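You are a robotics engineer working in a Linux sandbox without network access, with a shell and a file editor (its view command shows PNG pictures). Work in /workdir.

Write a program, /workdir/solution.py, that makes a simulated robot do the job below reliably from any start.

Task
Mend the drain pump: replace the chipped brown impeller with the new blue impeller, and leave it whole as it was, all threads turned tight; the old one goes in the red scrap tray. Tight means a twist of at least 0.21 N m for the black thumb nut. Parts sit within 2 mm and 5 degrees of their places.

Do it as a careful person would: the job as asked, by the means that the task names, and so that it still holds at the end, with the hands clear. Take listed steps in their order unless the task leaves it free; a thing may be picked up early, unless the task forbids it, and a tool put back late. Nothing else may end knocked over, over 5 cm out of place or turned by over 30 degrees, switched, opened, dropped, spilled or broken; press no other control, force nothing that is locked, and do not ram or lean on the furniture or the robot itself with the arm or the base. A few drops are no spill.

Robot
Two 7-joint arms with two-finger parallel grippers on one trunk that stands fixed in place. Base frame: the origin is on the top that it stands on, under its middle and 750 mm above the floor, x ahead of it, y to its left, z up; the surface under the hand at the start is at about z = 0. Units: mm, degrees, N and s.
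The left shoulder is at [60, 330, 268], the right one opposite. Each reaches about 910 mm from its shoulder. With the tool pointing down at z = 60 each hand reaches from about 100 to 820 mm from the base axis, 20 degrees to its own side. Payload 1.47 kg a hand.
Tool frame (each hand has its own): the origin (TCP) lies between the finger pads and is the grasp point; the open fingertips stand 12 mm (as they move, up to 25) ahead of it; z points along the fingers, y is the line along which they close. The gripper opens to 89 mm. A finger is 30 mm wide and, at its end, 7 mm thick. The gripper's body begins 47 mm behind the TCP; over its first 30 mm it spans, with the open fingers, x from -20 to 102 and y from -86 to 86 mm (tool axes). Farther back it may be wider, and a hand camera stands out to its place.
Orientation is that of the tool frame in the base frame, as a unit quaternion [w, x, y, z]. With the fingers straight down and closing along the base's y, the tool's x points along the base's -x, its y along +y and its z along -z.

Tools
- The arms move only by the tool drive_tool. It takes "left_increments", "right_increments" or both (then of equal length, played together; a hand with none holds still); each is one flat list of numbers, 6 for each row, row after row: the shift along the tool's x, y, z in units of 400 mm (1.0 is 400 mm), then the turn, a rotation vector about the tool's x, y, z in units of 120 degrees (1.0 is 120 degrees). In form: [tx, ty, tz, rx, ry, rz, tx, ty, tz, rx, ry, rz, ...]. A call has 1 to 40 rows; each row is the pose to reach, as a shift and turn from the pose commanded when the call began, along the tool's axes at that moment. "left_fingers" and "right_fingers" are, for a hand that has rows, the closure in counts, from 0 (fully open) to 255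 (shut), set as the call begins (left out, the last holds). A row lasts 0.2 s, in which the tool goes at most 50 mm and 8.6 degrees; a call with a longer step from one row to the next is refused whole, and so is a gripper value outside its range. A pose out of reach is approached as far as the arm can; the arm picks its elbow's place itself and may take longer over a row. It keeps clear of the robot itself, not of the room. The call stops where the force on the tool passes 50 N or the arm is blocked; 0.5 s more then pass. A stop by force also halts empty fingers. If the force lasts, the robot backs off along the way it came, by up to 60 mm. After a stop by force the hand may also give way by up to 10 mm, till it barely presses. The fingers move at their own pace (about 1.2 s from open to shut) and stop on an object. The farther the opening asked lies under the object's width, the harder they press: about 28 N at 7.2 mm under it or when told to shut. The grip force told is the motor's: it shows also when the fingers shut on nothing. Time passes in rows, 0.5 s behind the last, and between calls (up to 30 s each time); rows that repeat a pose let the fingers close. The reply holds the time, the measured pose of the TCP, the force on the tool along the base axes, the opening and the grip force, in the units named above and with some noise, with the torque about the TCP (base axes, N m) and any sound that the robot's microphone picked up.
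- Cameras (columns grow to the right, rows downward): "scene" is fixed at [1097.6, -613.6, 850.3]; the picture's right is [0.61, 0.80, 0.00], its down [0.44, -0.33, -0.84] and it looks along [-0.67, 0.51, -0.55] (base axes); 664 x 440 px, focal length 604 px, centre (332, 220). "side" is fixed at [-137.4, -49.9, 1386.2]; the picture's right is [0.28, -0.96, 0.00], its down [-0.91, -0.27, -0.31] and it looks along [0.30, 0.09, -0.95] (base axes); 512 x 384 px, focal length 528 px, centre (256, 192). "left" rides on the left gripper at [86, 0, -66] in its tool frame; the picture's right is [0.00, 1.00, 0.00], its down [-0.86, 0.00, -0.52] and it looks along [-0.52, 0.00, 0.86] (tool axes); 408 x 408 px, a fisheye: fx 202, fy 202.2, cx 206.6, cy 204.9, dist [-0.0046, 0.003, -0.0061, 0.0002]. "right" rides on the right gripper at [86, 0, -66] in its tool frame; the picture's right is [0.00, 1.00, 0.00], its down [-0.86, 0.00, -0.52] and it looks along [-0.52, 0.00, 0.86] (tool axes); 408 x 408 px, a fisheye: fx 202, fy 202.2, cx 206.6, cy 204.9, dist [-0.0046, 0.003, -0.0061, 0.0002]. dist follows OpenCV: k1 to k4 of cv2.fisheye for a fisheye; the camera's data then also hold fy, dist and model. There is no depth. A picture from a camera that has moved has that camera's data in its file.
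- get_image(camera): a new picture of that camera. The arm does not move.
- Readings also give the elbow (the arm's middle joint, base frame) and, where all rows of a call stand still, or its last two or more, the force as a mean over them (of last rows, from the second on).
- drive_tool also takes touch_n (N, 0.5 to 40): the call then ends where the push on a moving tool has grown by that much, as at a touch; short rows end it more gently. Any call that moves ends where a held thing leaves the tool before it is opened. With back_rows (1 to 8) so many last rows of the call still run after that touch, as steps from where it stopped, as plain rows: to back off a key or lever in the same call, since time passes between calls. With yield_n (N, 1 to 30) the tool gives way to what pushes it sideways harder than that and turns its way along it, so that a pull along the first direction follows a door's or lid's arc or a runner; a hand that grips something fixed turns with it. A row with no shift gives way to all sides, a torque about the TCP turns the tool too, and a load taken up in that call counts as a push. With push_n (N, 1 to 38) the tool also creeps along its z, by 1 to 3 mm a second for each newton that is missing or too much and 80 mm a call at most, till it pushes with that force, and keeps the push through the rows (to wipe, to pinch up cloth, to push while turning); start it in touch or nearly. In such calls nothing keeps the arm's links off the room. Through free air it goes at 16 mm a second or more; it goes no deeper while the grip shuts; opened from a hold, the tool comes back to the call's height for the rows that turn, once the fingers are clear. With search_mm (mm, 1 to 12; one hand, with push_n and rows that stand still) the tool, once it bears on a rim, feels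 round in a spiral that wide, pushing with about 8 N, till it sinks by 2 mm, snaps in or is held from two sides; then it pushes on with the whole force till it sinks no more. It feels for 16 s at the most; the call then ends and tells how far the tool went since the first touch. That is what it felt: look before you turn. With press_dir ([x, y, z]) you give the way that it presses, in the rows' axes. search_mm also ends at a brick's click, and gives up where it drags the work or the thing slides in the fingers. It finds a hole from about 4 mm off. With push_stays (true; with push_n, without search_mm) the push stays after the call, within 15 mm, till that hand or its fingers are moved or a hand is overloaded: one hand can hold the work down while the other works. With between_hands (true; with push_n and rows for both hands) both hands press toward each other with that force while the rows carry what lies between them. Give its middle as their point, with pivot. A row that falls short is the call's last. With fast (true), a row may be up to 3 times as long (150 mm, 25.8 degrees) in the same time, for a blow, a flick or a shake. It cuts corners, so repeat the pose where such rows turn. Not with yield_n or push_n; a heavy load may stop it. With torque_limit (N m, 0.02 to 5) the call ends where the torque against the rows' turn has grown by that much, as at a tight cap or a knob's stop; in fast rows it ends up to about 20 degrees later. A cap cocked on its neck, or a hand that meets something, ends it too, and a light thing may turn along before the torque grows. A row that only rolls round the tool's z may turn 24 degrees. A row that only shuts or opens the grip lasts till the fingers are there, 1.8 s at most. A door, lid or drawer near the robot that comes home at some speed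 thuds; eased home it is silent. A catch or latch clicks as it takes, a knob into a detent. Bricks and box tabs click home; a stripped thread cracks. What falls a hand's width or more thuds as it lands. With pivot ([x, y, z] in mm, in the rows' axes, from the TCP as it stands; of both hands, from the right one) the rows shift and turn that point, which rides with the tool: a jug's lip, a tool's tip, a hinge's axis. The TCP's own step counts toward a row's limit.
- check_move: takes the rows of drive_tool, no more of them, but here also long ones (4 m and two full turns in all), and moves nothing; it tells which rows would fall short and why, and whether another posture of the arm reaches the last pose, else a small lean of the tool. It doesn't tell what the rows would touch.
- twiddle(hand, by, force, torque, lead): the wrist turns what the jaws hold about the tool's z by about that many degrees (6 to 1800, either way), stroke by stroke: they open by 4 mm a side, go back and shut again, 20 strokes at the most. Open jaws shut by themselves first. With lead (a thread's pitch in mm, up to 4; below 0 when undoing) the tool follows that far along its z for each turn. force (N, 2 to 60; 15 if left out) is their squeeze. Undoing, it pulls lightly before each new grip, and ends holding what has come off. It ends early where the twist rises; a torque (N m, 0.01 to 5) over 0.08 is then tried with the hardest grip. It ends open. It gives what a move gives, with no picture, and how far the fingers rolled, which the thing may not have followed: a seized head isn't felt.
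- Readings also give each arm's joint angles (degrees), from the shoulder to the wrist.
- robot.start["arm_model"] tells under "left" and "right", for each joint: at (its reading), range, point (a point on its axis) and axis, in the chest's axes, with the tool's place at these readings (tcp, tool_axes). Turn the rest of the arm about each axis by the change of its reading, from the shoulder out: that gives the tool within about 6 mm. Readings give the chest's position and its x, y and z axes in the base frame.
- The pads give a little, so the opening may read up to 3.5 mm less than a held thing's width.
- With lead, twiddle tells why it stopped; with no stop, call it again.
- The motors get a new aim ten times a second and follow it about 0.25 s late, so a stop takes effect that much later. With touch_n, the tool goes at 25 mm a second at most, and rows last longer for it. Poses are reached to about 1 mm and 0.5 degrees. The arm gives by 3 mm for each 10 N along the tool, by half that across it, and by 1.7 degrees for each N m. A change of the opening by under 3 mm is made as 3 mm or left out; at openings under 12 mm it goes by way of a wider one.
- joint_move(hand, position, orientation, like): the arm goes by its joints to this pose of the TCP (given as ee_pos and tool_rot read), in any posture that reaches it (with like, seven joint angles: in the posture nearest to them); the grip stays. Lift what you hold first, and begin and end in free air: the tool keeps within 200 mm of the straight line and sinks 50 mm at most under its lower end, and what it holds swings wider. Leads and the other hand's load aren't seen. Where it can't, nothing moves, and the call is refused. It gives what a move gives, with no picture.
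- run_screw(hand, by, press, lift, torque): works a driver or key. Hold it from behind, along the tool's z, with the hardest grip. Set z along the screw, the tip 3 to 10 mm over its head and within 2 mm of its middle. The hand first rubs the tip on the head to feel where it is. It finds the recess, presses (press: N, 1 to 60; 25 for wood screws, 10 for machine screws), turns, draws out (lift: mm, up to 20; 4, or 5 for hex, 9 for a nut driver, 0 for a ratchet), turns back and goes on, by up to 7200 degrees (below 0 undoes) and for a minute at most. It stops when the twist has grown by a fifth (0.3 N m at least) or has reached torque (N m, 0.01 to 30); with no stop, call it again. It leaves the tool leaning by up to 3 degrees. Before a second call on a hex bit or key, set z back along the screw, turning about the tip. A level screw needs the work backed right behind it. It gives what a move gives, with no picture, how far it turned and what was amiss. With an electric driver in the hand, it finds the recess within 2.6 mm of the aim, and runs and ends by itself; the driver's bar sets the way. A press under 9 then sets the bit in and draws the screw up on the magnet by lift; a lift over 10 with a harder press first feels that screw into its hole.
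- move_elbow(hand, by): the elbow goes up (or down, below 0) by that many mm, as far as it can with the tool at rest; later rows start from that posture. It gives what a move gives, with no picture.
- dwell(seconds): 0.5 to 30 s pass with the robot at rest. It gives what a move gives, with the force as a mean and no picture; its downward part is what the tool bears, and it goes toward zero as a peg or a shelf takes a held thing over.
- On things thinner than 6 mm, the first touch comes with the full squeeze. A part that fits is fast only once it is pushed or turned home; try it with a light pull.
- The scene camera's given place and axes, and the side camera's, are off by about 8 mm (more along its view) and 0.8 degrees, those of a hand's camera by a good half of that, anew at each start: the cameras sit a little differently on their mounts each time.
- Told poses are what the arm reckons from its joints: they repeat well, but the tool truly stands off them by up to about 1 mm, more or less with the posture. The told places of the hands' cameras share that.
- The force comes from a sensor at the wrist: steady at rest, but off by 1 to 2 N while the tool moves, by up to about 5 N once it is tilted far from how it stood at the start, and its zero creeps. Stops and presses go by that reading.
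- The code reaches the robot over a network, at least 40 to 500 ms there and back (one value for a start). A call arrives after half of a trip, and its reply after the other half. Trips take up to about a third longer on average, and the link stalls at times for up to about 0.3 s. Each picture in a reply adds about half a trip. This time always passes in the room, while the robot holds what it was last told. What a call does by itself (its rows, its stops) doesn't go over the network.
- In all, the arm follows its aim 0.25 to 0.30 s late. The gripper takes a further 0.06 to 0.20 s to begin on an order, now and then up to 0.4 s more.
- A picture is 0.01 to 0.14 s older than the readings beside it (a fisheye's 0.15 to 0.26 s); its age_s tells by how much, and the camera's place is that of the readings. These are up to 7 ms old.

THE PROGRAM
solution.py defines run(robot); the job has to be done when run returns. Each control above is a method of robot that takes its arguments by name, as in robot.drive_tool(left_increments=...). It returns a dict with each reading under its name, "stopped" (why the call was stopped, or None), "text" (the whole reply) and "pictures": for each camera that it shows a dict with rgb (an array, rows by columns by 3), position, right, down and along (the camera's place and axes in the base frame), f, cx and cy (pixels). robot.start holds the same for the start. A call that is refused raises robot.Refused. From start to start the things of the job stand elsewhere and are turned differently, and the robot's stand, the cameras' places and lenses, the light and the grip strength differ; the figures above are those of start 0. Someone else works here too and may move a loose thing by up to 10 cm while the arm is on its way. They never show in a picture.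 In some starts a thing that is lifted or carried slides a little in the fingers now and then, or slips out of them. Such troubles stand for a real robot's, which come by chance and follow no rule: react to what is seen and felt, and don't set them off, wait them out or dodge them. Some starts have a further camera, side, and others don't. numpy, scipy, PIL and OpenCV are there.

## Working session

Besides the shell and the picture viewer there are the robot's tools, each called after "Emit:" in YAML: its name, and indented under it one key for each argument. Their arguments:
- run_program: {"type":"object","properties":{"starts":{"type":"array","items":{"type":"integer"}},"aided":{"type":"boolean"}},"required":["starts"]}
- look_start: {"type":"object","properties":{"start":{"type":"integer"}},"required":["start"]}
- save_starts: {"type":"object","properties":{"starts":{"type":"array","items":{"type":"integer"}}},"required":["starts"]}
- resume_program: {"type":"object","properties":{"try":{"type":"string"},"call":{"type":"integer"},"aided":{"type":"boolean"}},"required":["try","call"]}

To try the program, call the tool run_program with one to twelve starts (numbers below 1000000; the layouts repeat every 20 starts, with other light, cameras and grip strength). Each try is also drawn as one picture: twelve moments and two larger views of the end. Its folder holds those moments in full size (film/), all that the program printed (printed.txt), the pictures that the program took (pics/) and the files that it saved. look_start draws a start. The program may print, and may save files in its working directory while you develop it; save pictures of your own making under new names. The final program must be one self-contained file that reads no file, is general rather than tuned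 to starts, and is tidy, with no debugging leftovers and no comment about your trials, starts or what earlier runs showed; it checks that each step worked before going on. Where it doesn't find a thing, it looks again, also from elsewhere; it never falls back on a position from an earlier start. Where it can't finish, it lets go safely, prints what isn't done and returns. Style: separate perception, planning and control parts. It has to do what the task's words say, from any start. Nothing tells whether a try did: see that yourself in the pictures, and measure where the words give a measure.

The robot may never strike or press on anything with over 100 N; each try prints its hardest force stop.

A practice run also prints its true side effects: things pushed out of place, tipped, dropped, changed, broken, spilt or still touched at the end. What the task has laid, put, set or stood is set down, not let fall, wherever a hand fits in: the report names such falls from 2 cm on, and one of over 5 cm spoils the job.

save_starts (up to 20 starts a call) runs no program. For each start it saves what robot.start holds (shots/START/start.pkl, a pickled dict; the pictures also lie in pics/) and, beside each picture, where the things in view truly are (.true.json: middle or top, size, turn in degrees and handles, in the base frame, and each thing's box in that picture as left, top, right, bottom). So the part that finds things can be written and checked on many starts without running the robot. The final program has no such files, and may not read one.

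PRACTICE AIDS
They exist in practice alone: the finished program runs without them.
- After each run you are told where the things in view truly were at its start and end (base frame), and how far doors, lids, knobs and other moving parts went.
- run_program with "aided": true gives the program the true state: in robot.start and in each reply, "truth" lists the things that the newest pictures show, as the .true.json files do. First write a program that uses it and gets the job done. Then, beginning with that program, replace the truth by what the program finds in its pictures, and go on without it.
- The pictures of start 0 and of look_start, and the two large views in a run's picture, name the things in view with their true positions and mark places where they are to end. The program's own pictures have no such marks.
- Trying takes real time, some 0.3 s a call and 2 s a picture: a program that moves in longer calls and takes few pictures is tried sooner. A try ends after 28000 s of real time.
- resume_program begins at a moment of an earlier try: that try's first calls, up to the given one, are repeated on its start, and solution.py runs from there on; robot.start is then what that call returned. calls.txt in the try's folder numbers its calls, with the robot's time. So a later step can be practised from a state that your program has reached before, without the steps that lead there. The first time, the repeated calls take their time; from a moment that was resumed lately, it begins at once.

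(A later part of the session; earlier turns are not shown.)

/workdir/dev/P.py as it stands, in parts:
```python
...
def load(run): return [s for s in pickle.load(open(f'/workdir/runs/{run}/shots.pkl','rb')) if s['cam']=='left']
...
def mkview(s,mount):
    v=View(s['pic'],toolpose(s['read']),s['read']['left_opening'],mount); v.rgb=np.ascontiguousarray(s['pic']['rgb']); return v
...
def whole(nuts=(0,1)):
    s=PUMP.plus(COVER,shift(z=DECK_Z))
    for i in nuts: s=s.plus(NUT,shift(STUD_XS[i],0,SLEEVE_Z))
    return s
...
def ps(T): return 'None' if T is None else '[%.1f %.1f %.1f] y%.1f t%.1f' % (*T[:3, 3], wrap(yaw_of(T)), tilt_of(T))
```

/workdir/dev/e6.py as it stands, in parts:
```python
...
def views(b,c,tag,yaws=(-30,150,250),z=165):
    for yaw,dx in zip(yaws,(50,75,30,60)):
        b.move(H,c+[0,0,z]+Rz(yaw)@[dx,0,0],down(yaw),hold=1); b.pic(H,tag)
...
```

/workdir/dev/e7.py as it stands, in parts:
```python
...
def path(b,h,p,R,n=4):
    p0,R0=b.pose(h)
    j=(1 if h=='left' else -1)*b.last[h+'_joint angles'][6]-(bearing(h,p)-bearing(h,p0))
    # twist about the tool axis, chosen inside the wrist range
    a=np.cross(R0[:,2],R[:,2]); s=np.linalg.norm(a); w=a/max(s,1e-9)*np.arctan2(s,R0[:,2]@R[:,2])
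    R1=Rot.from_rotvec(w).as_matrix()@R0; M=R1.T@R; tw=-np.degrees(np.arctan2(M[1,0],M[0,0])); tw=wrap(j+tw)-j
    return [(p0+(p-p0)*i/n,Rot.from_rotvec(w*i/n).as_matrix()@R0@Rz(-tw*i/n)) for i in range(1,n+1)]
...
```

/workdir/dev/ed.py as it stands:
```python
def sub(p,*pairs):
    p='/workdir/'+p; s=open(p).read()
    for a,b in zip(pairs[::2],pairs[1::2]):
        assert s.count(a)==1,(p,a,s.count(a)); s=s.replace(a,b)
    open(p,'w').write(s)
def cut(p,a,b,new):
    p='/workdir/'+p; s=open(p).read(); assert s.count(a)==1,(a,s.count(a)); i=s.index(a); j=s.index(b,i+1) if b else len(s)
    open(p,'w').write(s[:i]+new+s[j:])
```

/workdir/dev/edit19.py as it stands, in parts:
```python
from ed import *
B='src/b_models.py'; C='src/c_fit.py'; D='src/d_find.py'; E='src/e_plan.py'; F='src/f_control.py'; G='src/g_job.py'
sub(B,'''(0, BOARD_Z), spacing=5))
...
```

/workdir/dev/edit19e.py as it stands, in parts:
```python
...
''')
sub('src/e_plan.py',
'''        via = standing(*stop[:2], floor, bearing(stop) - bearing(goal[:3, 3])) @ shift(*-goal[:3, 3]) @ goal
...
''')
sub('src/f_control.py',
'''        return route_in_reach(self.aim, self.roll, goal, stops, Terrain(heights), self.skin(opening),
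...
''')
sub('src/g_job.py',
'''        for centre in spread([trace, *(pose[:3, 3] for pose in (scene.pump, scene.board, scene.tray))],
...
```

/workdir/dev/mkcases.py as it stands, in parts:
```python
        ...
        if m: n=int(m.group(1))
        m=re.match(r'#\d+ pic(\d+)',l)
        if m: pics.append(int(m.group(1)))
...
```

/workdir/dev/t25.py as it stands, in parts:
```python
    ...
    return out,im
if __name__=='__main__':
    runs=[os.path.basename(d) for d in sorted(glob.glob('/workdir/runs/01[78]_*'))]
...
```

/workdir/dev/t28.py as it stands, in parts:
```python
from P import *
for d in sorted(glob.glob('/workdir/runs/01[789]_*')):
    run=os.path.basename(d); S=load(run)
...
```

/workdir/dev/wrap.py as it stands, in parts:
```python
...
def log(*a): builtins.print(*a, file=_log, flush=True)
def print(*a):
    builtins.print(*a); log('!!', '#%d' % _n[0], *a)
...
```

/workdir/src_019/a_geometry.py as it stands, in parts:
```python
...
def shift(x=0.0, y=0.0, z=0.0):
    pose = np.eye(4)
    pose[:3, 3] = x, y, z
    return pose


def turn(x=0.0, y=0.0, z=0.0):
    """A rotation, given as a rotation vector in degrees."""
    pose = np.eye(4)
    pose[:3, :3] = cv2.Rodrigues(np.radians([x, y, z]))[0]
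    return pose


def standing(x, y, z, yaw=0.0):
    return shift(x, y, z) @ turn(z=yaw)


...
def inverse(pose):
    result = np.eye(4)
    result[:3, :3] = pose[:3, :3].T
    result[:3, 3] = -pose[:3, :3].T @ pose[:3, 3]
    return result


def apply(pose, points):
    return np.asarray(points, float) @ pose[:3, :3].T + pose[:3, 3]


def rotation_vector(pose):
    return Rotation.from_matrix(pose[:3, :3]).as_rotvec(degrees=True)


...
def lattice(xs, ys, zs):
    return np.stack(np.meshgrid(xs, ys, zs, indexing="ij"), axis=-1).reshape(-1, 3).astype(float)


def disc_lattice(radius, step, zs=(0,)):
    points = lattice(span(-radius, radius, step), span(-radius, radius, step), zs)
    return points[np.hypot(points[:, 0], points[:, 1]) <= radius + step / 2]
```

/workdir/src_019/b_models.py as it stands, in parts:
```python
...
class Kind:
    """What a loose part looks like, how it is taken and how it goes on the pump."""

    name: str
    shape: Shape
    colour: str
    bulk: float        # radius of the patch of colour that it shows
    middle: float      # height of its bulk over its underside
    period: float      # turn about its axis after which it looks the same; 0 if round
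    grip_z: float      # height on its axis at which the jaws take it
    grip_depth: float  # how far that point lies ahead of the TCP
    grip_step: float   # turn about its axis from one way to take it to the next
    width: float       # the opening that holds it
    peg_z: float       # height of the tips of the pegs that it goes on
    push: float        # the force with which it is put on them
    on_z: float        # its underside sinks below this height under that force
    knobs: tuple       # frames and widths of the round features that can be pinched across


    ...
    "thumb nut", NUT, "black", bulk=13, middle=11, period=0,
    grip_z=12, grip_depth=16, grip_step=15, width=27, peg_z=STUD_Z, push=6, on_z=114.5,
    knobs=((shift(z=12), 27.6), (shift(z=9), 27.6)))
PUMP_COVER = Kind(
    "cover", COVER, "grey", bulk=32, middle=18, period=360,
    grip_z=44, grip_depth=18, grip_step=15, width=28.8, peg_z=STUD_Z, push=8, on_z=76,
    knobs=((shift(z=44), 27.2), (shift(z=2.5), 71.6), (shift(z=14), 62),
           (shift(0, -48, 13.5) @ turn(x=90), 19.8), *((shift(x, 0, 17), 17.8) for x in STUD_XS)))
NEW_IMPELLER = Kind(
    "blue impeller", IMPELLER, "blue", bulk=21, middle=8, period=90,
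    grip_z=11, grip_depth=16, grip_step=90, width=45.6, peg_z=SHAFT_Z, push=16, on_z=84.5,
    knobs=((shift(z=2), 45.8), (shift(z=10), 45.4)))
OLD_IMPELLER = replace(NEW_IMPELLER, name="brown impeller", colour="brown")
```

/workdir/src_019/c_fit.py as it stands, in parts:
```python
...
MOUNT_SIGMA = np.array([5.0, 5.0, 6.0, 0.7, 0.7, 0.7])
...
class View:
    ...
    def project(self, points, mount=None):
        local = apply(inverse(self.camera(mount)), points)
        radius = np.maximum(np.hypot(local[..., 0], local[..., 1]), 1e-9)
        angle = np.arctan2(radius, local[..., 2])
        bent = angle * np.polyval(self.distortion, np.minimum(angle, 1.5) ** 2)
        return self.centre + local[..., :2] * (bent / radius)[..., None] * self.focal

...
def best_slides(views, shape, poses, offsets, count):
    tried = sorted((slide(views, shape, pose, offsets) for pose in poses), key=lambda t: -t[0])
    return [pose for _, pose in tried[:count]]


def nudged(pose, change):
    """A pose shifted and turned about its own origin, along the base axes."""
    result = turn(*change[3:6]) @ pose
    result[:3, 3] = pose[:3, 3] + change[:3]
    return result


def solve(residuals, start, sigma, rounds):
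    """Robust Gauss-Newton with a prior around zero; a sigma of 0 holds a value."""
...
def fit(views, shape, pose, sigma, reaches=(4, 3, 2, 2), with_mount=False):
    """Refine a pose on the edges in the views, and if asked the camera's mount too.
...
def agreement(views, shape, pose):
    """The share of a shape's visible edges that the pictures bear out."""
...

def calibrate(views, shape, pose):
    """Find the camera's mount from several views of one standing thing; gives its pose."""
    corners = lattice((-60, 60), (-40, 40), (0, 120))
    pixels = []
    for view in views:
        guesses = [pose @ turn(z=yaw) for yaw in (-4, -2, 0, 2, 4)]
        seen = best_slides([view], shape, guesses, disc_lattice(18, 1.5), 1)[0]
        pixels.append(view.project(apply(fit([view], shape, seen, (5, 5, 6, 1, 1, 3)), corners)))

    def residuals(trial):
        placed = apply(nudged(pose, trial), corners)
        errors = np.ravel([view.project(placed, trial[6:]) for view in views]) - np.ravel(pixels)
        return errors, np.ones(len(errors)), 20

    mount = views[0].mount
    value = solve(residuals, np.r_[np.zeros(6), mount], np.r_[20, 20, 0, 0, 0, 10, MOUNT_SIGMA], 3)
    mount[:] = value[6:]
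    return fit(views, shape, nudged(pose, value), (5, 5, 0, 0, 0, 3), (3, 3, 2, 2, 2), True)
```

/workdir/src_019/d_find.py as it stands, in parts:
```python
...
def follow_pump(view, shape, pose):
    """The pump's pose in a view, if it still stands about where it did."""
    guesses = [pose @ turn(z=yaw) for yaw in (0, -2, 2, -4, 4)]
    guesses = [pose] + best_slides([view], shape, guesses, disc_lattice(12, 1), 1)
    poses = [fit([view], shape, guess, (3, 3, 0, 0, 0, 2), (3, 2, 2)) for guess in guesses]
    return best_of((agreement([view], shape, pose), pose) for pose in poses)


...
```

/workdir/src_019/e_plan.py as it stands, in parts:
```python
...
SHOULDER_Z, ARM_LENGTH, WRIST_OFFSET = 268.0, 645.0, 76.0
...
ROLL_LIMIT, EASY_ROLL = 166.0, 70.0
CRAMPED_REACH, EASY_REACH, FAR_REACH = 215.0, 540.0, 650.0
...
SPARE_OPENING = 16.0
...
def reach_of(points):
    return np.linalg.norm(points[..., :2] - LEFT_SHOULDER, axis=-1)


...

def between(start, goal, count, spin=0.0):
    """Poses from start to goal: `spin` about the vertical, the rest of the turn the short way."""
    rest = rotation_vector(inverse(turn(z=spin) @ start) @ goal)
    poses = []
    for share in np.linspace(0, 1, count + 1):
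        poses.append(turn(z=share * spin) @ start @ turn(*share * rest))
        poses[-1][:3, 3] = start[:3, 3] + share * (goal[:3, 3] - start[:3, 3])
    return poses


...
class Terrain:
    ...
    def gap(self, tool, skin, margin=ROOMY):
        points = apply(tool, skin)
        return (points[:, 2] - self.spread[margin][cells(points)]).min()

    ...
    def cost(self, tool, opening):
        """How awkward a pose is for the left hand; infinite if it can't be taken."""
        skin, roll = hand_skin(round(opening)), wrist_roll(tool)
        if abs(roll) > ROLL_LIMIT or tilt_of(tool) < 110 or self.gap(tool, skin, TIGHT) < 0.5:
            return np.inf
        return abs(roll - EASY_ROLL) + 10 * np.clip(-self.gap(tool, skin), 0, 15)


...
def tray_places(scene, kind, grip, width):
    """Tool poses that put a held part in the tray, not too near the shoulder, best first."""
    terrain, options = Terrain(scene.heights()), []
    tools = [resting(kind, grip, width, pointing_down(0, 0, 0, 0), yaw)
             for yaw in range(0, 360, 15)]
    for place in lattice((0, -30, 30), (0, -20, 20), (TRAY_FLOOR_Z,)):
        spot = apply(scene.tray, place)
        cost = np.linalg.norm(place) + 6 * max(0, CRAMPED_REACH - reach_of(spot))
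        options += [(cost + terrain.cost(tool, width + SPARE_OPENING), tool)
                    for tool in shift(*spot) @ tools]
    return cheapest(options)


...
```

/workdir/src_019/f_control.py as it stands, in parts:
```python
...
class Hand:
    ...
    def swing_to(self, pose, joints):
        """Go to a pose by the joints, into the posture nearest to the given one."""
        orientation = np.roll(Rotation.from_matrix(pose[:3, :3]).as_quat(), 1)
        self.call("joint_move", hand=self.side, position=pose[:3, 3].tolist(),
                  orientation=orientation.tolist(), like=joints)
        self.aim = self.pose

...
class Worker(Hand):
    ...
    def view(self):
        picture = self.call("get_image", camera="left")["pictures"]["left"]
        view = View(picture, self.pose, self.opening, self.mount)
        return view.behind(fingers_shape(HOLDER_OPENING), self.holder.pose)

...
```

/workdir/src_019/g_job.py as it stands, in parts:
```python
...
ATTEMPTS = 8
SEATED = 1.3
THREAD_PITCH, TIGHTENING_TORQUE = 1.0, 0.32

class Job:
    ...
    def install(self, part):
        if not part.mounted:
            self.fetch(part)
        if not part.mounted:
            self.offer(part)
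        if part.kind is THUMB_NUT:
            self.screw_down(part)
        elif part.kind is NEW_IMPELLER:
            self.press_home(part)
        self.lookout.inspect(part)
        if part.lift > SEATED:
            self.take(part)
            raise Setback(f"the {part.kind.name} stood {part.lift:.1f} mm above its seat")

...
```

```bash
cd /workdir/dev; cat > edit20.py <<'EOF'
from ed import *
sub('src/e_plan.py',
'''def between(start, goal, count, spin=0.0):''','''def posture(arm, tool, like):
    """Joint angles that put an arm's tool at a pose: the third as in `like`, the others near it."""
    home = shift(*arm["tcp"])
    home[:3, :3] = np.transpose(arm["tool_axes"])

    def reached(angles):
        pose = shift(z=SHOULDER_Z)
        for point, axis, angle in zip(np.array(arm["point"]), arm["axis"], angles - arm["at"]):
            pose = pose @ shift(*point) @ turn(*angle * np.array(axis)) @ shift(*-point)
        return pose @ home

    angles = np.array(like, float)
    for goal in between(reached(angles), tool, 12)[1:]:
        def residuals(change):
            step = inverse(goal) @ reached(angles + change)
            return np.r_[step[:3, 3], 3 * rotation_vector(step)], np.ones(6), np.inf

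        angles += solve(residuals, np.zeros(7), np.array([10, 10, 0, 10, 10, 10, 10.0]), 2)
    return np.clip(angles, *np.transpose(arm["range"]))


def between(start, goal, count, spin=0.0):''',
'''        return abs(roll - EASY_ROLL) + 10 * np.clip(-self.gap(tool, skin), 0, 15)
''','''        cramp = max(0, CRAMPED_REACH - reach_of(tool[:3, 3]))
        return abs(roll - EASY_ROLL) + 10 * np.clip(-self.gap(tool, skin), 0, 15) + 10 * cramp
''',
'''        cost = np.linalg.norm(place) + 6 * max(0, CRAMPED_REACH - reach_of(spot))
        options += [(cost + terrain.cost(tool, width + SPARE_OPENING), tool)
                    for tool in shift(*spot) @ tools]
''','''        options += [(np.linalg.norm(place) + terrain.cost(tool, width + SPARE_OPENING), tool)
                    for tool in shift(*apply(scene.tray, place)) @ tools]
''',
'''        spot = apply(scene.tray, place)
''','',
'''in the tray, not too near the shoulder, best first."""''','''in the tray, best first."""''')
sub('src/f_control.py',
'''        """Go to a pose by the joints, into the posture nearest to the given one."""
''','''        """Go to a pose by the joints, into a posture like the given one."""
        joints = posture(self.robot.start["arm_model"][self.side], pose, joints).tolist()
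''')
sub('src/b_models.py',
'''    knobs: tuple       #''','''    seated: float      # how high over its seat it may seem to stand when it is home
    knobs: tuple       #''',
'''push=6, on_z=114.5,
    knobs''','''push=6, on_z=114.5,
    seated=2.5, knobs''',
'''push=8, on_z=76,
    knobs=((shift(z=44), 27.2)''','''push=8, on_z=76,
    seated=1.5,
    knobs=((shift(z=44), 27.2)''',
'''push=16, on_z=84.5,
    knobs''','''push=16, on_z=84.5,
    seated=1.3, knobs''')
sub('src/g_job.py','SEATED = 1.3\n','','part.lift > SEATED','part.lift > part.kind.seated')
cut('src/c_fit.py','def calibrate(','','''def calibrate(views, shape, pose):
    """Find the camera's mount from several views of one standing thing; gives its pose."""
    corners, mount = lattice((-60, 60), (-40, 40), (0, 120)), views[0].mount

    def seen_corners(view, radius):
        guesses = [pose @ turn(z=yaw) for yaw in (-4, -2, 0, 2, 4)]
        seen = best_slides([view], shape, guesses, disc_lattice(radius, 1.5, (-6, 0, 6)), 1)[0]
        return view.project(apply(fit([view], shape, seen, (5, 5, 6, 1, 1, 3)), corners))

    def residuals(trial):
        placed = apply(nudged(pose, trial), corners)
        errors = np.ravel([view.project(placed, trial[6:]) for view in views]) - np.ravel(pixels)
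        return errors, np.ones(len(errors)), 20

    for radius in (18, 18, 9):
        pixels = [seen_corners(view, radius) for view in views]
        value = solve(residuals, np.r_[np.zeros(6), mount], np.r_[20, 20, 0, 0, 0, 10, MOUNT_SIGMA], 3)
        pose, mount[:] = nudged(pose, value), value[6:]
    return fit(views, shape, pose, (5, 5, 0, 0, 0, 3), (3, 3, 2, 2, 2), True)


''')
EOF
python3 edit20.py; tail -c 300 ../src/c_fit.py | cat -A | tail -5; tail -c 100 ../src_019/c_fit.py | cat -A
cat > t29.py <<'EOF'
from P import *
import re
from multiprocessing import Pool
def one(a):
    run,k=a
    S=load(run); L=open(f'/workdir/runs/{run}/log.txt').read().split('== find the pump')[1].split('== find the blue')[0]
    seg=L.split('!!')[k]
    ids=[int(x) for x in re.findall(r' pic(\d+) ',seg)]
    m=re.findall(r'find_pump \[(\S+) (\S+) \S+\] y(\S+) ',seg)[-1]; pump=standing(float(m[0]),float(m[1]),0,float(m[2]))
    mount=np.zeros(6); vs=[mkview(S[i],mount) for i in ids]; shape=whole()
    wide,close=vs[:-4],vs[-4:]
    usable=[v for v in wide if follow_pump(v,shape,pump) is not None]
    t0=time.process_time(); p=calibrate(usable+close,shape,pump)
    old=re.findall(r'calibrate (.*)',seg)[0]
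    return '%s/%d %s min %.2f %s %.1fs | %s'%(run,k,ps(p),min(agreement([v],shape,p) for v in close),mount.round(1).tolist(),time.process_time()-t0,old[old.index('mount'):])
if __name__=='__main__':
    jobs=[(os.path.basename(d),0) for d in sorted(glob.glob('/workdir/runs/01[789]_*'))]+[('019_start41',k) for k in range(1,8)]
    with Pool(2) as P: print('\n'.join(P.map(one,jobs)))
EOF
time python3 t29.py
```

```text
        value = solve(residuals, np.r_[np.zeros(6), mount], np.r_[20, 20, 0, 0, 0, 10, MOUNT_SIGMA], 3)$
        pose, mount[:] = nudged(pose, value), value[6:]$
    return fit(views, shape, pose, (5, 5, 0, 0, 0, 3), (3, 3, 2, 2, 2), True)$
$
$
[6:]$
    return fit(views, shape, nudged(pose, value), (5, 5, 0, 0, 0, 3), (3, 3, 2, 2, 2), True)$
$
$
017_start0/0 [259.6 -135.4 0.0] y-93.7 t0.0 min 0.70 [-1.0, -3.1, -3.8, -0.2, 0.3, 0.4] 3.1s | mount [-0.96, -3.06, -3.81, -0.18, 0.35, 0.36] 1.2s
017_start13/0 [238.8 -147.5 0.0] y-141.9 t0.0 min 0.74 [0.2, 6.5, 0.7, -0.2, 0.1, 0.2] 3.0s | mount [0.24, 6.54, 0.71, -0.17, 0.11, 0.19] 1.3s
017_start15/0 [250.1 -138.4 0.0] y-138.3 t0.0 min 0.72 [-0.3, 3.9, 4.0, -0.9, -0.1, -0.2] 3.2s | mount [-0.34, 3.85, 3.99, -0.91, -0.12, -0.17] 1.1s
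017_start16/0 [217.1 -235.0 0.0] y-59.0 t0.0 min 0.71 [-5.3, -3.7, 3.0, 0.4, -0.1, -0.2] 3.3s | mount [-5.35, -3.74, 3.03, 0.42, -0.09, -0.21] 1.2s
017_start18/0 [315.8 -128.8 0.0] y-66.7 t0.0 min 0.73 [-3.9, -0.9, 6.5, -0.3, -0.2, 0.3] 3.1s | mount [-3.9, -0.93, 6.55, -0.33, -0.18, 0.35] 1.2s
017_start19/0 [268.0 -219.1 0.0] y-102.5 t0.0 min 0.73 [1.6, 0.6, 0.7, -0.3, -0.0, -0.4] 3.1s | mount [1.62, 0.56, 0.7, -0.26, -0.01, -0.45] 1.2s
017_start24/0 [224.9 -263.1 0.0] y-97.7 t0.0 min 0.70 [0.5, -1.1, 12.0, -0.4, 0.1, -0.0] 3.2s | mount [0.55, -1.16, 11.97, -0.4, 0.14, -0.01] 1.2s
017_start3/0 [327.8 -229.7 0.0] y-144.3 t0.0 min 0.74 [-2.0, -1.6, 1.0, 0.2, 0.3, 0.6] 3.1s | mount [-2.0, -1.56, 0.99, 0.21, 0.26, 0.63] 1.1s
017_start34/0 [354.4 -180.3 0.0] y-80.1 t0.0 min 0.70 [-0.1, 0.8, -4.1, 0.1, 0.5, 0.1] 3.0s | mount [-0.15, 0.82, -4.12, 0.06, 0.46, 0.14] 1.1s
017_start37/0 [348.8 -164.8 0.0] y-55.8 t0.0 min 0.74 [-0.5, -2.9, -5.7, -0.5, -0.2, 0.1] 4.8s | mount [-0.53, -2.89, -5.68, -0.52, -0.17, 0.15] 1.7s
017_start8/0 [161.5 -150.8 0.0] y-141.2 t0.0 min 0.71 [1.2, 3.1, 3.3, 0.4, -0.2, -0.1] 3.1s | mount [1.19, 3.08, 3.34, 0.35, -0.2, -0.07] 1.2s
017_start9/0 [336.6 -179.8 0.0] y-120.9 t0.0 min 0.70 [2.9, 3.0, 1.5, -0.1, -0.1, -0.3] 3.2s | mount [2.91, 3.02, 1.48, -0.12, -0.09, -0.29] 1.2s
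018_start3/0 [327.8 -229.6 0.0] y-144.3 t0.0 min 0.74 [-2.1, -1.5, 1.0, 0.2, 0.3, 0.6] 3.0s | mount [-2.13, -1.5, 1.01, 0.23, 0.28, 0.62] 1.1s
018_start41/0 [217.3 -200.9 0.0] y-34.8 t0.0 min 0.69 [-0.1, -0.2, 15.0, 0.1, 0.2, 0.1] 2.7s | mount [-0.23, -0.48, 14.67, -0.04, 0.2, 0.16] 1.0s
018_start42/0 [287.8 -138.3 0.0] y-45.0 t0.0 min 0.64 [-1.1, 0.5, 9.0, -0.3, 0.1, 0.1] 3.2s | mount [-1.08, 0.5, 9.01, -0.31, 0.09, 0.14] 1.1s
018_start44/0 [224.5 -263.4 0.0] y-97.7 t0.0 min 0.75 [-1.3, 0.3, -0.9, -0.2, 0.5, -0.0] 3.1s | mount [-1.28, 0.31, -0.9, -0.21, 0.49, -0.03] 1.2s
018_start45/0 [246.1 -156.2 0.0] y-25.9 t0.0 min 0.73 [-1.6, 0.2, 9.0, 0.1, 0.6, -0.7] 3.1s | mount [-1.61, 0.25, 9.02, 0.08, 0.61, -0.75] 1.1s
018_start46/0 [223.2 -247.9 0.0] y-73.4 t0.0 min 0.73 [-0.2, -1.1, 0.0, -0.4, -0.1, -0.5] 3.1s | mount [-0.21, -1.07, 0.03, -0.41, -0.07, -0.51] 1.0s
018_start47/0 [178.7 -165.5 0.0] y-89.1 t0.0 min 0.67 [0.2, -0.6, 12.4, 0.1, 0.1, 0.2] 3.7s | mount [0.27, -0.66, 12.18, 0.0, 0.06, 0.23] 1.3s
018_start50/0 [335.0 -238.6 0.0] y-102.7 t0.0 min 0.72 [0.2, -3.2, -6.9, -0.1, -0.4, -0.2] 3.2s | mount [0.18, -3.19, -6.87, -0.07, -0.38, -0.17] 1.2s
018_start51/0 [276.1 -202.1 0.0] y-109.7 t0.0 min 0.70 [3.2, 1.4, -1.6, -0.1, -0.1, -0.1] 3.0s | mount [3.22, 1.42, -1.63, -0.05, -0.07, -0.12] 1.1s
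018_start52/0 [283.2 -192.2 0.0] y-75.5 t0.0 min 0.71 [1.6, -0.2, 3.1, -0.2, -0.3, -0.3] 3.1s | mount [1.65, -0.22, 3.05, -0.18, -0.28, -0.31] 1.2s
018_start54/0 [354.0 -180.9 0.0] y-80.1 t0.0 min 0.70 [-3.6, 1.0, -5.5, -0.3, 0.1, 0.1] 3.1s | mount [-3.57, 1.05, -5.54, -0.34, 0.08, 0.08] 1.1s
018_start57/0 [349.0 -164.9 0.0] y-55.7 t0.0 min 0.74 [-4.3, -5.5, -5.0, -0.4, 0.4, -0.4] 3.1s | mount [-4.31, -5.47, -4.98, -0.42, 0.4, -0.41] 1.2s
019_start41/0 [217.2 -200.9 0.0] y-34.8 t0.0 min 0.70 [-0.1, -0.2, 15.0, 0.1, 0.2, 0.1] 3.1s | mount [0.18, -0.02, 13.76, -0.16, 0.15, 0.29] 0.9s
019_start52/0 [283.3 -191.9 0.0] y-75.4 t0.0 min 0.73 [1.1, -0.0, 3.2, -0.1, -0.2, -0.3] 3.2s | mount [1.13, -0.04, 3.18, -0.11, -0.17, -0.29] 1.1s
019_start60/0 [259.8 -135.7 0.0] y-93.9 t0.0 min 0.67 [2.3, -5.5, -9.2, 0.3, -0.0, 0.1] 3.2s | mount [2.26, -5.49, -9.18, 0.28, -0.0, 0.13] 1.1s
019_start66/0 [222.6 -248.3 0.0] y-73.4 t0.0 min 0.70 [0.4, -0.2, -1.3, -0.1, 0.3, -0.4] 3.2s | mount [0.4, -0.2, -1.33, -0.06, 0.34, -0.39] 1.1s
019_start67/0 [179.5 -165.9 0.0] y-89.0 t0.0 min 0.72 [-3.6, 2.6, -5.2, -0.2, 0.1, 1.0] 4.2s | mount [-3.62, 2.65, -5.23, -0.18, 0.07, 0.96] 1.2s
019_start68/0 [161.8 -151.1 0.0] y-141.3 t0.0 min 0.68 [1.1, -0.9, 4.7, -0.3, -0.0, 0.2] 3.2s | mount [1.1, -0.91, 4.65, -0.27, -0.04, 0.22] 1.1s
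019_start69/0 [336.8 -180.7 0.0] y-121.0 t0.0 min 0.74 [-0.3, 3.0, -7.9, 0.6, 0.6, 0.7] 4.2s | mount [-0.28, 3.04, -7.95, 0.61, 0.6, 0.73] 1.3s
019_start73/0 [238.3 -147.3 0.0] y-141.8 t0.0 min 0.75 [-3.2, 0.4, 9.0, -0.7, 0.4, 0.3] 3.2s | mount [-3.15, 0.44, 9.01, -0.73, 0.35, 0.28] 1.0s
019_start75/0 [250.3 -138.3 0.0] y-138.1 t0.0 min 0.76 [-0.1, -0.6, 1.0, -0.6, 0.3, 0.3] 3.2s | mount [-0.1, -0.64, 0.97, -0.65, 0.32, 0.3] 1.0s
019_start76/0 [216.5 -235.6 0.0] y-59.0 t0.0 min 0.73 [1.5, 0.8, -3.0, -0.3, -0.2, 0.2] 3.1s | mount [1.51, 0.77, -2.96, -0.32, -0.2, 0.23] 1.1s
019_start78/0 [315.9 -128.5 0.0] y-66.6 t0.0 min 0.76 [-0.1, -1.3, -0.7, 0.1, -0.3, -0.1] 3.3s | mount [-0.12, -1.32, -0.75, 0.13, -0.31, -0.14] 1.1s
019_start79/0 [268.0 -218.4 0.0] y-102.4 t0.0 min 0.74 [-2.4, -0.2, 1.6, -0.6, 0.2, 0.4] 3.2s | mount [-2.42, -0.18, 1.59, -0.6, 0.2, 0.4] 1.0s
019_start41/1 [217.3 -200.9 0.0] y-34.8 t0.0 min 0.68 [-0.1, -0.3, 14.8, -0.0, 0.2, 0.1] 3.1s | mount [-1.61, 1.65, 10.93, -0.22, 0.48, 0.68] 0.9s
019_start41/2 [217.3 -200.8 0.0] y-34.8 t0.0 min 0.68 [-0.2, -0.5, 14.9, -0.0, 0.2, 0.1] 3.2s | mount [-2.3, 2.82, 9.44, -0.26, 0.71, 0.89] 0.9s
019_start41/3 [217.2 -200.8 0.0] y-34.9 t0.0 min 0.70 [0.0, -0.6, 14.9, -0.0, 0.1, 0.1] 3.1s | mount [-1.34, 2.45, 10.81, -0.04, 0.55, 0.65] 0.9s
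019_start41/4 [217.2 -200.8 0.0] y-34.9 t0.0 min 0.68 [-0.1, -0.2, 14.8, 0.0, 0.2, 0.2] 3.1s | mount [-1.72, 3.97, 10.39, 0.25, 0.62, 0.77] 0.9s
019_start41/5 [217.1 -200.8 0.0] y-34.8 t0.0 min 0.67 [-0.3, -0.1, 14.9, 0.1, 0.3, 0.1] 3.1s | mount [-2.32, 3.07, 9.49, -0.18, 0.7, 0.91] 0.9s
019_start41/6 [217.3 -200.8 0.0] y-34.8 t0.0 min 0.68 [-0.1, -0.3, 14.8, 0.1, 0.2, 0.0] 3.3s | mount [-0.83, 0.49, 12.84, -0.12, 0.32, 0.36] 0.9s
019_start41/7 [217.3 -200.9 0.0] y-34.8 t0.0 min 0.68 [-0.3, -0.0, 15.0, 0.1, 0.3, 0.0] 3.3s | mount [-2.01, 2.58, 10.0, -0.18, 0.68, 0.81] 0.9s
real	1m19.793s
user	2m32.707s
sys	0m0.656s
```

```bash
cd /workdir; wc -l src/*.py; cat src/e_plan.py
```

```text
  107 src/a_geometry.py
  293 src/b_models.py
  280 src/c_fit.py
  368 src/d_find.py
  388 src/e_plan.py
  348 src/f_control.py
  424 src/g_job.py
 2208 total
# =============================================================================
# Planning: paths, viewpoints, grips and places
# =============================================================================

LEFT_SHOULDER, RIGHT_SHOULDER = np.array([60.0, 330.0]), np.array([60.0, -330.0])
SHOULDER_Z, ARM_LENGTH, WRIST_OFFSET = 268.0, 645.0, 76.0
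WRIST_IN_TOOL = np.array([0.0, 0.0, -247.0])
CAMERA_IN_TOOL = np.array([86.0, 0.0, -66.0])
ROW_TURN = 8.3
ROLL_LIMIT, EASY_ROLL = 166.0, 70.0
CRAMPED_REACH, EASY_REACH, FAR_REACH = 215.0, 540.0, 650.0
TIGHT, ROOMY = 3.0, 12.0
SPARE_OPENING = 16.0
HOLDER_OPENING, HOLDER_BEARING = 13.0, -40.0
HOLDER_LEAN = turn(y=45) @ pointing_down(0, 0, 0, 180) @ shift(-15, 0, -25)
HOVER = 38.0
PITCHES, LEVEL_JAWS, LAST_FALL = range(-40, 70, 5), 0.35, 5.0
STANCES = [pointing_down(0, 0, 0, 0) @ turn(y=pitch) @ turn(x=bank)
           for pitch in PITCHES for bank in (0, -10, 10, -20, 20)]
UPS = np.array([stance[2, :3] for stance in STANCES])


def bearing(point):
    return azimuth(point[:2] - LEFT_SHOULDER)


def reach_of(points):
    return np.linalg.norm(points[..., :2] - LEFT_SHOULDER, axis=-1)


def overstretch(tools):
    """By how much the left arm is too short for the farthest of some tool poses."""
    wrists = np.array([apply(tool, WRIST_IN_TOOL) for tool in tools])
    return np.hypot(reach_of(wrists) - WRIST_OFFSET, wrists[:, 2] - SHOULDER_Z).max() - ARM_LENGTH


def wrist_roll(tool):
    """About where the left arm's last joint stands at a tool pose."""
    return wrap(yaw_of(tool) - bearing(tool[:3, 3]) - 180)


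def yaw_for(roll, point):
    return roll + bearing(point) + 180


def posture(arm, tool, like):
    """Joint angles that put an arm's tool at a pose: the third as in `like`, the others near it."""
    home = shift(*arm["tcp"])
    home[:3, :3] = np.transpose(arm["tool_axes"])

    def reached(angles):
        pose = shift(z=SHOULDER_Z)
        for point, axis, angle in zip(np.array(arm["point"]), arm["axis"], angles - arm["at"]):
            pose = pose @ shift(*point) @ turn(*angle * np.array(axis)) @ shift(*-point)
        return pose @ home

    angles = np.array(like, float)
    for goal in between(reached(angles), tool, 12)[1:]:
        def residuals(change):
            step = inverse(goal) @ reached(angles + change)
            return np.r_[step[:3, 3], 3 * rotation_vector(step)], np.ones(6), np.inf

        angles += solve(residuals, np.zeros(7), np.array([10, 10, 0, 10, 10, 10, 10.0]), 2)
    return np.clip(angles, *np.transpose(arm["range"]))


def between(start, goal, count, spin=0.0):
    """Poses from start to goal: `spin` about the vertical, the rest of the turn the short way."""
    rest = rotation_vector(inverse(turn(z=spin) @ start) @ goal)
    poses = []
    for share in np.linspace(0, 1, count + 1):
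        poses.append(turn(z=share * spin) @ start @ turn(*share * rest))
        poses[-1][:3, 3] = start[:3, 3] + share * (goal[:3, 3] - start[:3, 3])
    return poses


def rows_needed(start, goal, step):
    distance, angle = difference(start, goal)
    return max(distance / step, angle / ROW_TURN, 0.01)


def straight(start, goal, step):
    """Rows along the straight way, at most a step apart."""
    return between(start, goal, int(np.ceil(rows_needed(start, goal, step))))[1:]


class Terrain:
    """Heights to keep above, spread sideways by a tight and by a roomy margin."""

    def __init__(self, heights):
        self.spread = {}
        for margin in (TIGHT, ROOMY):
            reach = round(margin / CELL)
            disc = np.hypot(*np.mgrid[-reach:reach + 1, -reach:reach + 1]) <= reach + 0.3
            self.spread[margin] = cv2.dilate(heights, disc.astype(np.uint8))

    def gap(self, tool, skin, margin=ROOMY):
        points = apply(tool, skin)
        return (points[:, 2] - self.spread[margin][cells(points)]).min()

    def above(self, tool, skin, gap):
        return shift(z=max(0, gap - self.gap(tool, skin))) @ tool

    def cost(self, tool, opening):
        """How awkward a pose is for the left hand; infinite if it can't be taken."""
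        skin, roll = hand_skin(round(opening)), wrist_roll(tool)
        if abs(roll) > ROLL_LIMIT or tilt_of(tool) < 110 or self.gap(tool, skin, TIGHT) < 0.5:
            return np.inf
        cramp = max(0, CRAMPED_REACH - reach_of(tool[:3, 3]))
        return abs(roll - EASY_ROLL) + 10 * np.clip(-self.gap(tool, skin), 0, 15) + 10 * cramp


def cheapest(options):
    """Of pairs of a cost and an option, the possible options in order of their cost."""
    return [option for cost, option in sorted(options, key=lambda pair: pair[0]) if cost < np.inf]


def route(start, roll, goal, terrain, skin, step, floor):
    """Rows that go straight up, over the terrain and above a floor, then straight down.

    `roll` is where the last joint stands at the start.
    """
    roll += wrap(wrist_roll(start) - roll)
    spin = wrist_roll(goal) - roll + wrap(bearing(goal[:3, 3]) - bearing(start[:3, 3]))
    angle = abs(spin) + difference(turn(z=spin) @ start, goal)[1]
    count = 1 + int(max(apart(start, goal) / 5, angle / 2.6))
    poses = between(start, goal, count, spin)
    lowest = np.array([max(floor, pose[2, 3] - terrain.gap(pose, skin)) for pose in poses])
    lowest[[0, -1]] = np.maximum(lowest[[0, -1]], (start[2, 3], goal[2, 3]))
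    index = np.arange(count + 1)
    heights = (lowest - 0.45 * step * np.abs(index[:, None] - index)).max(axis=1)
    poses = [shift(z=height - pose[2, 3]) @ pose for pose, height in zip(poses, heights)]
    rows = straight(start, poses[0], step) + [poses[0]]
    for pose, following in zip(poses, poses[1:]):
        if rows_needed(rows[-1], following, step) > 1:
            rows.append(pose)
    return rows + [poses[-1]] + straight(poses[-1], goal, step)


def route_in_reach(start, roll, goal, stops, terrain, skin, step, floor):
    """The straight route, or where the arm can't get high enough for that, one by way of a stop."""
    rows = route(start, roll, goal, terrain, skin, step, floor)
    for stop in stops:
        if overstretch(rows) <= 0:
            break
        via = turn(z=bearing(stop) - bearing(goal[:3, 3])) @ goal
        via[:3, 3] = *stop[:2], floor
        via = terrain.above(via, skin, 0)
        detour = (route(start, roll, via, terrain, skin, step, floor)
                  + route(via, wrist_roll(via), goal, terrain, skin, step, floor))
        rows = min(rows, detour, key=overstretch)
    return rows


def viewpoints(scene, part, spot, height, skin):
    """Pairs of tool poses from which the camera sees a spot well, best first."""
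    terrain = Terrain(scene.heights())
    backs = CAMERA_IN_TOOL[0] - (height - CAMERA_IN_TOOL[2]) * np.tan(np.radians([7, 29]))
    options = []
    for yaw in range(0, 360, 30):
        cost, tools = 0, []
        for back in backs:
            aim = pointing_down(*(spot + height * Z), yaw) @ shift(x=-back)
            tools.append(terrain.above(aim, skin, 15))
            eye = apply(tools[-1], CAMERA_IN_TOOL)
            hidden = any(shape.hides(apply(inverse(pose), eye), apply(inverse(pose), [spot]), 20)[0]
                         for shape, pose in scene.things(without=part))
            cost += terrain.cost(tools[-1], 0) + 3 * (tools[-1] - aim)[2, 3] + 300 * hidden
        options.append((cost, tools))
    return cheapest(options)


def calibration_poses(scene, skin):
    """Tool poses that show the pump from several sides and in several parts of the picture."""
    terrain, centre = Terrain(scene.heights()), scene.pump[:3, 3]
    return [terrain.above(pointing_down(*(centre + 168 * Z), yaw_for(roll, centre)) @ shift(-x, -y),
                          skin, 15)
            for roll, x, y in ((-20, 20, 45), (45, 95, -45), (100, 0, 55), (145, 50, -50),
                               (70, 60, 0), (20, 10, -55), (120, 90, 40))]


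def grip_of(kind, spin, shallower=0.0):
    """A part's pose in the frame of a tool that takes it along its axis."""
    return inverse(pointing_down(0, 0, kind.grip_z + kind.grip_depth + shallower, spin))


def usual_grips(kind):
    return [grip_of(kind, spin) for spin in np.arange(0, 360, kind.grip_step)]


def alike_grips(kind, grip):
    """The same hold on a part, told for each of the turns that make no difference to it."""
    return [grip @ turn(z=spin) for spin in np.arange(0, 360, kind.period or 15)]


def seat_costs(scene, terrain, part, grips):
    opening = part.kind.width + SPARE_OPENING
    return [(terrain.cost(scene.pump @ part.seat @ inverse(grip), opening), grip) for grip in grips]


def grips_on_pump(scene, part, grips):
    """Those grips with which the hand fits in at a part's seat, easiest first."""
    return cheapest(seat_costs(scene, Terrain(scene.heights(without=part)), part, grips))


def grips_on_table(scene, part):
    """Grips on a loose part that also serve to put it on the pump, easiest first."""
    kind, terrain = part.kind, Terrain(scene.heights(without=part))
    options = []
    for grip in usual_grips(kind):
        later = min(cost for cost, _ in seat_costs(scene, terrain, part, alike_grips(kind, grip)))
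        for shallower in (0, 3, 6):
            way = shift(z=shallower) @ grip
            now = pick_cost(terrain, part, part.pose @ inverse(way), kind.width)
            options.append((now + later + 30 * shallower, way))
    return cheapest(options)


def pick_cost(terrain, part, tool, width):
    """How awkward it is to reach in along the fingers, shut them and draw a loose part out."""
    cost = terrain.cost(tool, width + SPARE_OPENING)
    if cost == np.inf or terrain.gap(tool, hand_skin(round(width)), TIGHT) < 0.5:
        return np.inf
    drawn_out = shift(*-HOVER * tool[:3, 2]) @ part.pose
    gaps = [terrain.gap(tool @ shift(z=-back), hand_skin(round(width + SPARE_OPENING)), TIGHT)
            for back in (HOVER / 2, HOVER)]
    gaps.append(6 + terrain.gap(drawn_out, part.kind.shape.skin(6), TIGHT))
    return cost if min(gaps) > 0 else np.inf


def pads_meet(points, width):
    """Whether both pads, and nothing else, close on a part given by points in the tool frame."""
    across, ahead = np.abs(points[:, 0]), points[:, 2] - fingertip_reach(width)
    swept = points[(across < 17) & (ahead < 1.5), 1]
    padded = points[(across < 14) & (ahead < -2) & (ahead > -35), 1]
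    return (points[:, 2].min() > -42 and len(padded) > 0 and np.abs(swept).max() < width / 2 + 1
            and min(padded.max(), -padded.min()) > width / 2 - 0.5)


def pinches(part):
    """Ways to pinch a loose part with about level jaws: how unsure each is, its grip, its width."""
    kind = part.kind
    for (knob, width), swing in product(kind.knobs, range(0, 360, 10)):
        jaws = knob @ turn(z=swing)
        x_up, y_up, z_up = (part.pose @ jaws)[2, :3]
        if abs(y_up) > LEVEL_JAWS:
            continue
        down = np.degrees(np.arctan2(-x_up, -z_up))
        lever = np.linalg.norm(knob[:3, 3] - kind.middle * Z)
        for pitch, x, depth in product(PITCHES[::2], (0, -10, 10), (16, 9, 4)):
            tool = jaws @ turn(y=down + pitch) @ shift(x, 0, depth - fingertip_reach(width))
            grip = inverse(tool)
            if pads_meet(apply(grip, kind.shape.skin()), width):
                off_centre = abs(x) + 2 * (16 - depth) + lever / 2
                yield off_centre + 0.3 * abs(pitch) + 60 * abs(y_up), grip, width


def any_grips(scene, part, righting):
    """Grips and their widths for a part that lies anyhow, best first.

    With `righting` those come first in which it can be set down the most upright.
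    """
    terrain, options, offered = Terrain(scene.heights(without=part)), [], []
    for unsureness, grip, width in pinches(part):
        cost = unsureness + 0.2 * pick_cost(terrain, part, part.pose @ inverse(grip), width)
        if righting and cost < np.inf:
            cost += 2 * max(10, tilt_of(best_stance(part.kind, grip, width) @ grip))
        options.append((cost, (grip, width)))
    for grip, width in cheapest(options):
        if all(difference(grip, other)[1] > 18 for other in offered):
            offered.append(grip)
            yield grip, width


@cache
def hand_bottoms(opening):
    return (hand_skin(opening) @ UPS.T).min(axis=0)


def best_stance(kind, grip, width):
    """The attitude of the tool that sets a held part down the most upright."""
    falls = (apply(grip, kind.shape.skin(6)) @ UPS.T).min(axis=0) - hand_bottoms(round(width))
    tilts = np.degrees(np.arccos(np.clip(UPS @ grip[:3, 2], -1, 1)))
    return STANCES[np.argmin(tilts + 2 * np.maximum(falls + 2, 0) + 180 * (falls > LAST_FALL))]


def resting(kind, grip, width, stance, yaw):
    """The tool pose at which a held part lies on level ground at the origin, or just over it."""
    tool = turn(z=yaw) @ stance
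    x, y, _ = apply(tool @ grip, kind.middle * Z)
    bottom = min(apply(tool @ grip, kind.shape.skin())[:, 2].min(),
                 apply(tool, hand_skin(round(width)))[:, 2].min() - 1)
    return shift(-x, -y, -bottom) @ tool


def taken_ground(scene):
    """Grid cells on which nothing can be parked."""
    taken = (scene.heights().ravel() > scene.ground(GRID) + 1) | (GRID[:, 0] < ROBOT_POSTS[0, 0])
    taken |= within(scene.pump, 100, 75, GRID) | within(scene.tray, 65, 55, GRID)
    taken = taken.reshape(GRID_SHAPE) | (POST_DISTANCE < 130) | scene.no_parking
    holder = apply(holds(scene)[0][0], hand_skin(HOLDER_OPENING))
    taken[cells(holder[holder[:, 2] < 100])] = True
    return taken


def spared_ground(scene, kind):
    """Grid cells that are better left free: close to other things, and the cover's place."""
    spared = POST_DISTANCE.ravel() < 150
    for part in scene.parts:
        if part.pose is not None:
            spared |= np.linalg.norm((GRID - scene.middle_of(part))[:, :2], axis=1) < 45
    if scene.leaflet is not None:
        spared |= within(scene.leaflet @ shift(x=100), 150, 300, GRID)
    if kind is THUMB_NUT and scene.cover.mounted:
        for grip in grips_on_pump(scene, scene.cover, usual_grips(PUMP_COVER))[:1]:
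            for tool in islice(parking_places(scene, PUMP_COVER, grip, PUMP_COVER.width), 1):
                spared |= within(tool @ grip, 85, 70, GRID)
    return spared.reshape(GRID_SHAPE)


def parking_places(scene, kind, grip, width):
    """Tool poses that put a held part on clear, level ground near the pump, best first."""
    taken, spared = taken_ground(scene), spared_ground(scene, kind)
    room = CELL * ndimage.distance_transform_edt(~taken)
    ease = CELL * (ndimage.distance_transform_edt(~(taken | spared))
                   - ndimage.distance_transform_edt(spared))
    ground, terrain = scene.ground(GRID).reshape(GRID_SHAPE), Terrain(scene.heights())

    centre, stance = scene.pump[:3, 3], best_stance(kind, grip, width)
    wanted = 28 if tilt_of(stance @ grip) < 20 else 60
    spots = centre + disc_lattice(450, 10)
    spots = spots[(reach_of(spots) < FAR_REACH) & (room[cells(spots)] > kind.bulk)]
    spots[:, 2] = scene.ground(spots)
    distances = sum(share * np.linalg.norm(spots - pose[:3, 3], axis=1)
                    for share, pose in ((1, scene.pump), (0.5, scene.board)))
    distances += 4 * np.abs(reach_of(spots) - np.clip(reach_of(spots), CRAMPED_REACH, EASY_REACH))
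    easy_roll = EASY_ROLL if tilt_of(stance) > 150 else 0
    options = []
    for roll in range(-80, 150, 20):
        tool = resting(kind, grip, width, stance, yaw_for(roll, centre))
        under = cells(spots[:, None] + apply(tool @ grip, kind.shape.skin(12)))
        fits = (room[under].min(axis=1) > 8) & (np.ptp(ground[under], axis=1) == 0)
        costs = distances + 8 * np.maximum(wanted - ease[under].min(axis=1), 0)
        costs += 0.3 * abs(roll - easy_roll)
        options += [(cost, (spot, tool)) for cost, spot in zip(costs[fits], spots[fits])]
    offered, opening = [], round(width + SPARE_OPENING)
    for tool in (shift(*spot) @ tool for spot, tool in cheapest(options)):
        if (all(max(difference(tool, other)) > 40 for other in offered)
                and terrain.cost(tool, opening) < np.inf
                and all(terrain.gap(tool @ shift(z=-back), hand_skin(opening)) > 0
                        for back in (0, HOVER))):
            offered.append(tool)
            yield tool


def tray_places(scene, kind, grip, width):
    """Tool poses that put a held part in the tray, best first."""
    terrain, options = Terrain(scene.heights()), []
    tools = [resting(kind, grip, width, pointing_down(0, 0, 0, 0), yaw)
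             for yaw in range(0, 360, 15)]
    for place in lattice((0, -30, 30), (0, -20, 20), (TRAY_FLOOR_Z,)):
        options += [(np.linalg.norm(place) + terrain.cost(tool, width + SPARE_OPENING), tool)
                    for tool in shift(*apply(scene.tray, place)) @ tools]
    return cheapest(options)


def holds(scene):
    """Ways to hold the pump down, best first.

    Each is the right tool's pose, leaning in from outside with a corner of each
    fingertip on the deck astride a stud, and the grip on the impeller that keeps
    the left hand's bulk on the far side. Leaning in from the left would cross the arms.
    """
    terrain, options = Terrain(scene.heights()), []
    body = hand_skin(HOLDER_OPENING)[hand_skin(HOLDER_OPENING)[:, 2] < -47]
    for x, side in zip(STUD_XS, (0, 180)):
        stud = scene.pump @ standing(x, 0, DECK_Z, side)
        grips = [grip_of(OLD_IMPELLER, side + spin) for spin in (0, -5, 5, -10, 10, -15, 15)]
        grip = next((grip for grip in grips
                     if abs(wrist_roll(scene.pump @ inverse(grip))) <= ROLL_LIMIT), grips[0])
        for swing in span(-48, 48, 12):
            tool = stud @ turn(z=swing) @ HOLDER_LEAN
            side_on = wrap(yaw_of(stud) + swing)
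            cost = abs(side_on - HOLDER_BEARING) + 4 * max(0, side_on) + 0.3 * abs(swing)
            options.append((cost + np.clip(10 - terrain.gap(tool, body), 0, 25), (tool, grip)))
    return cheapest(options)
```

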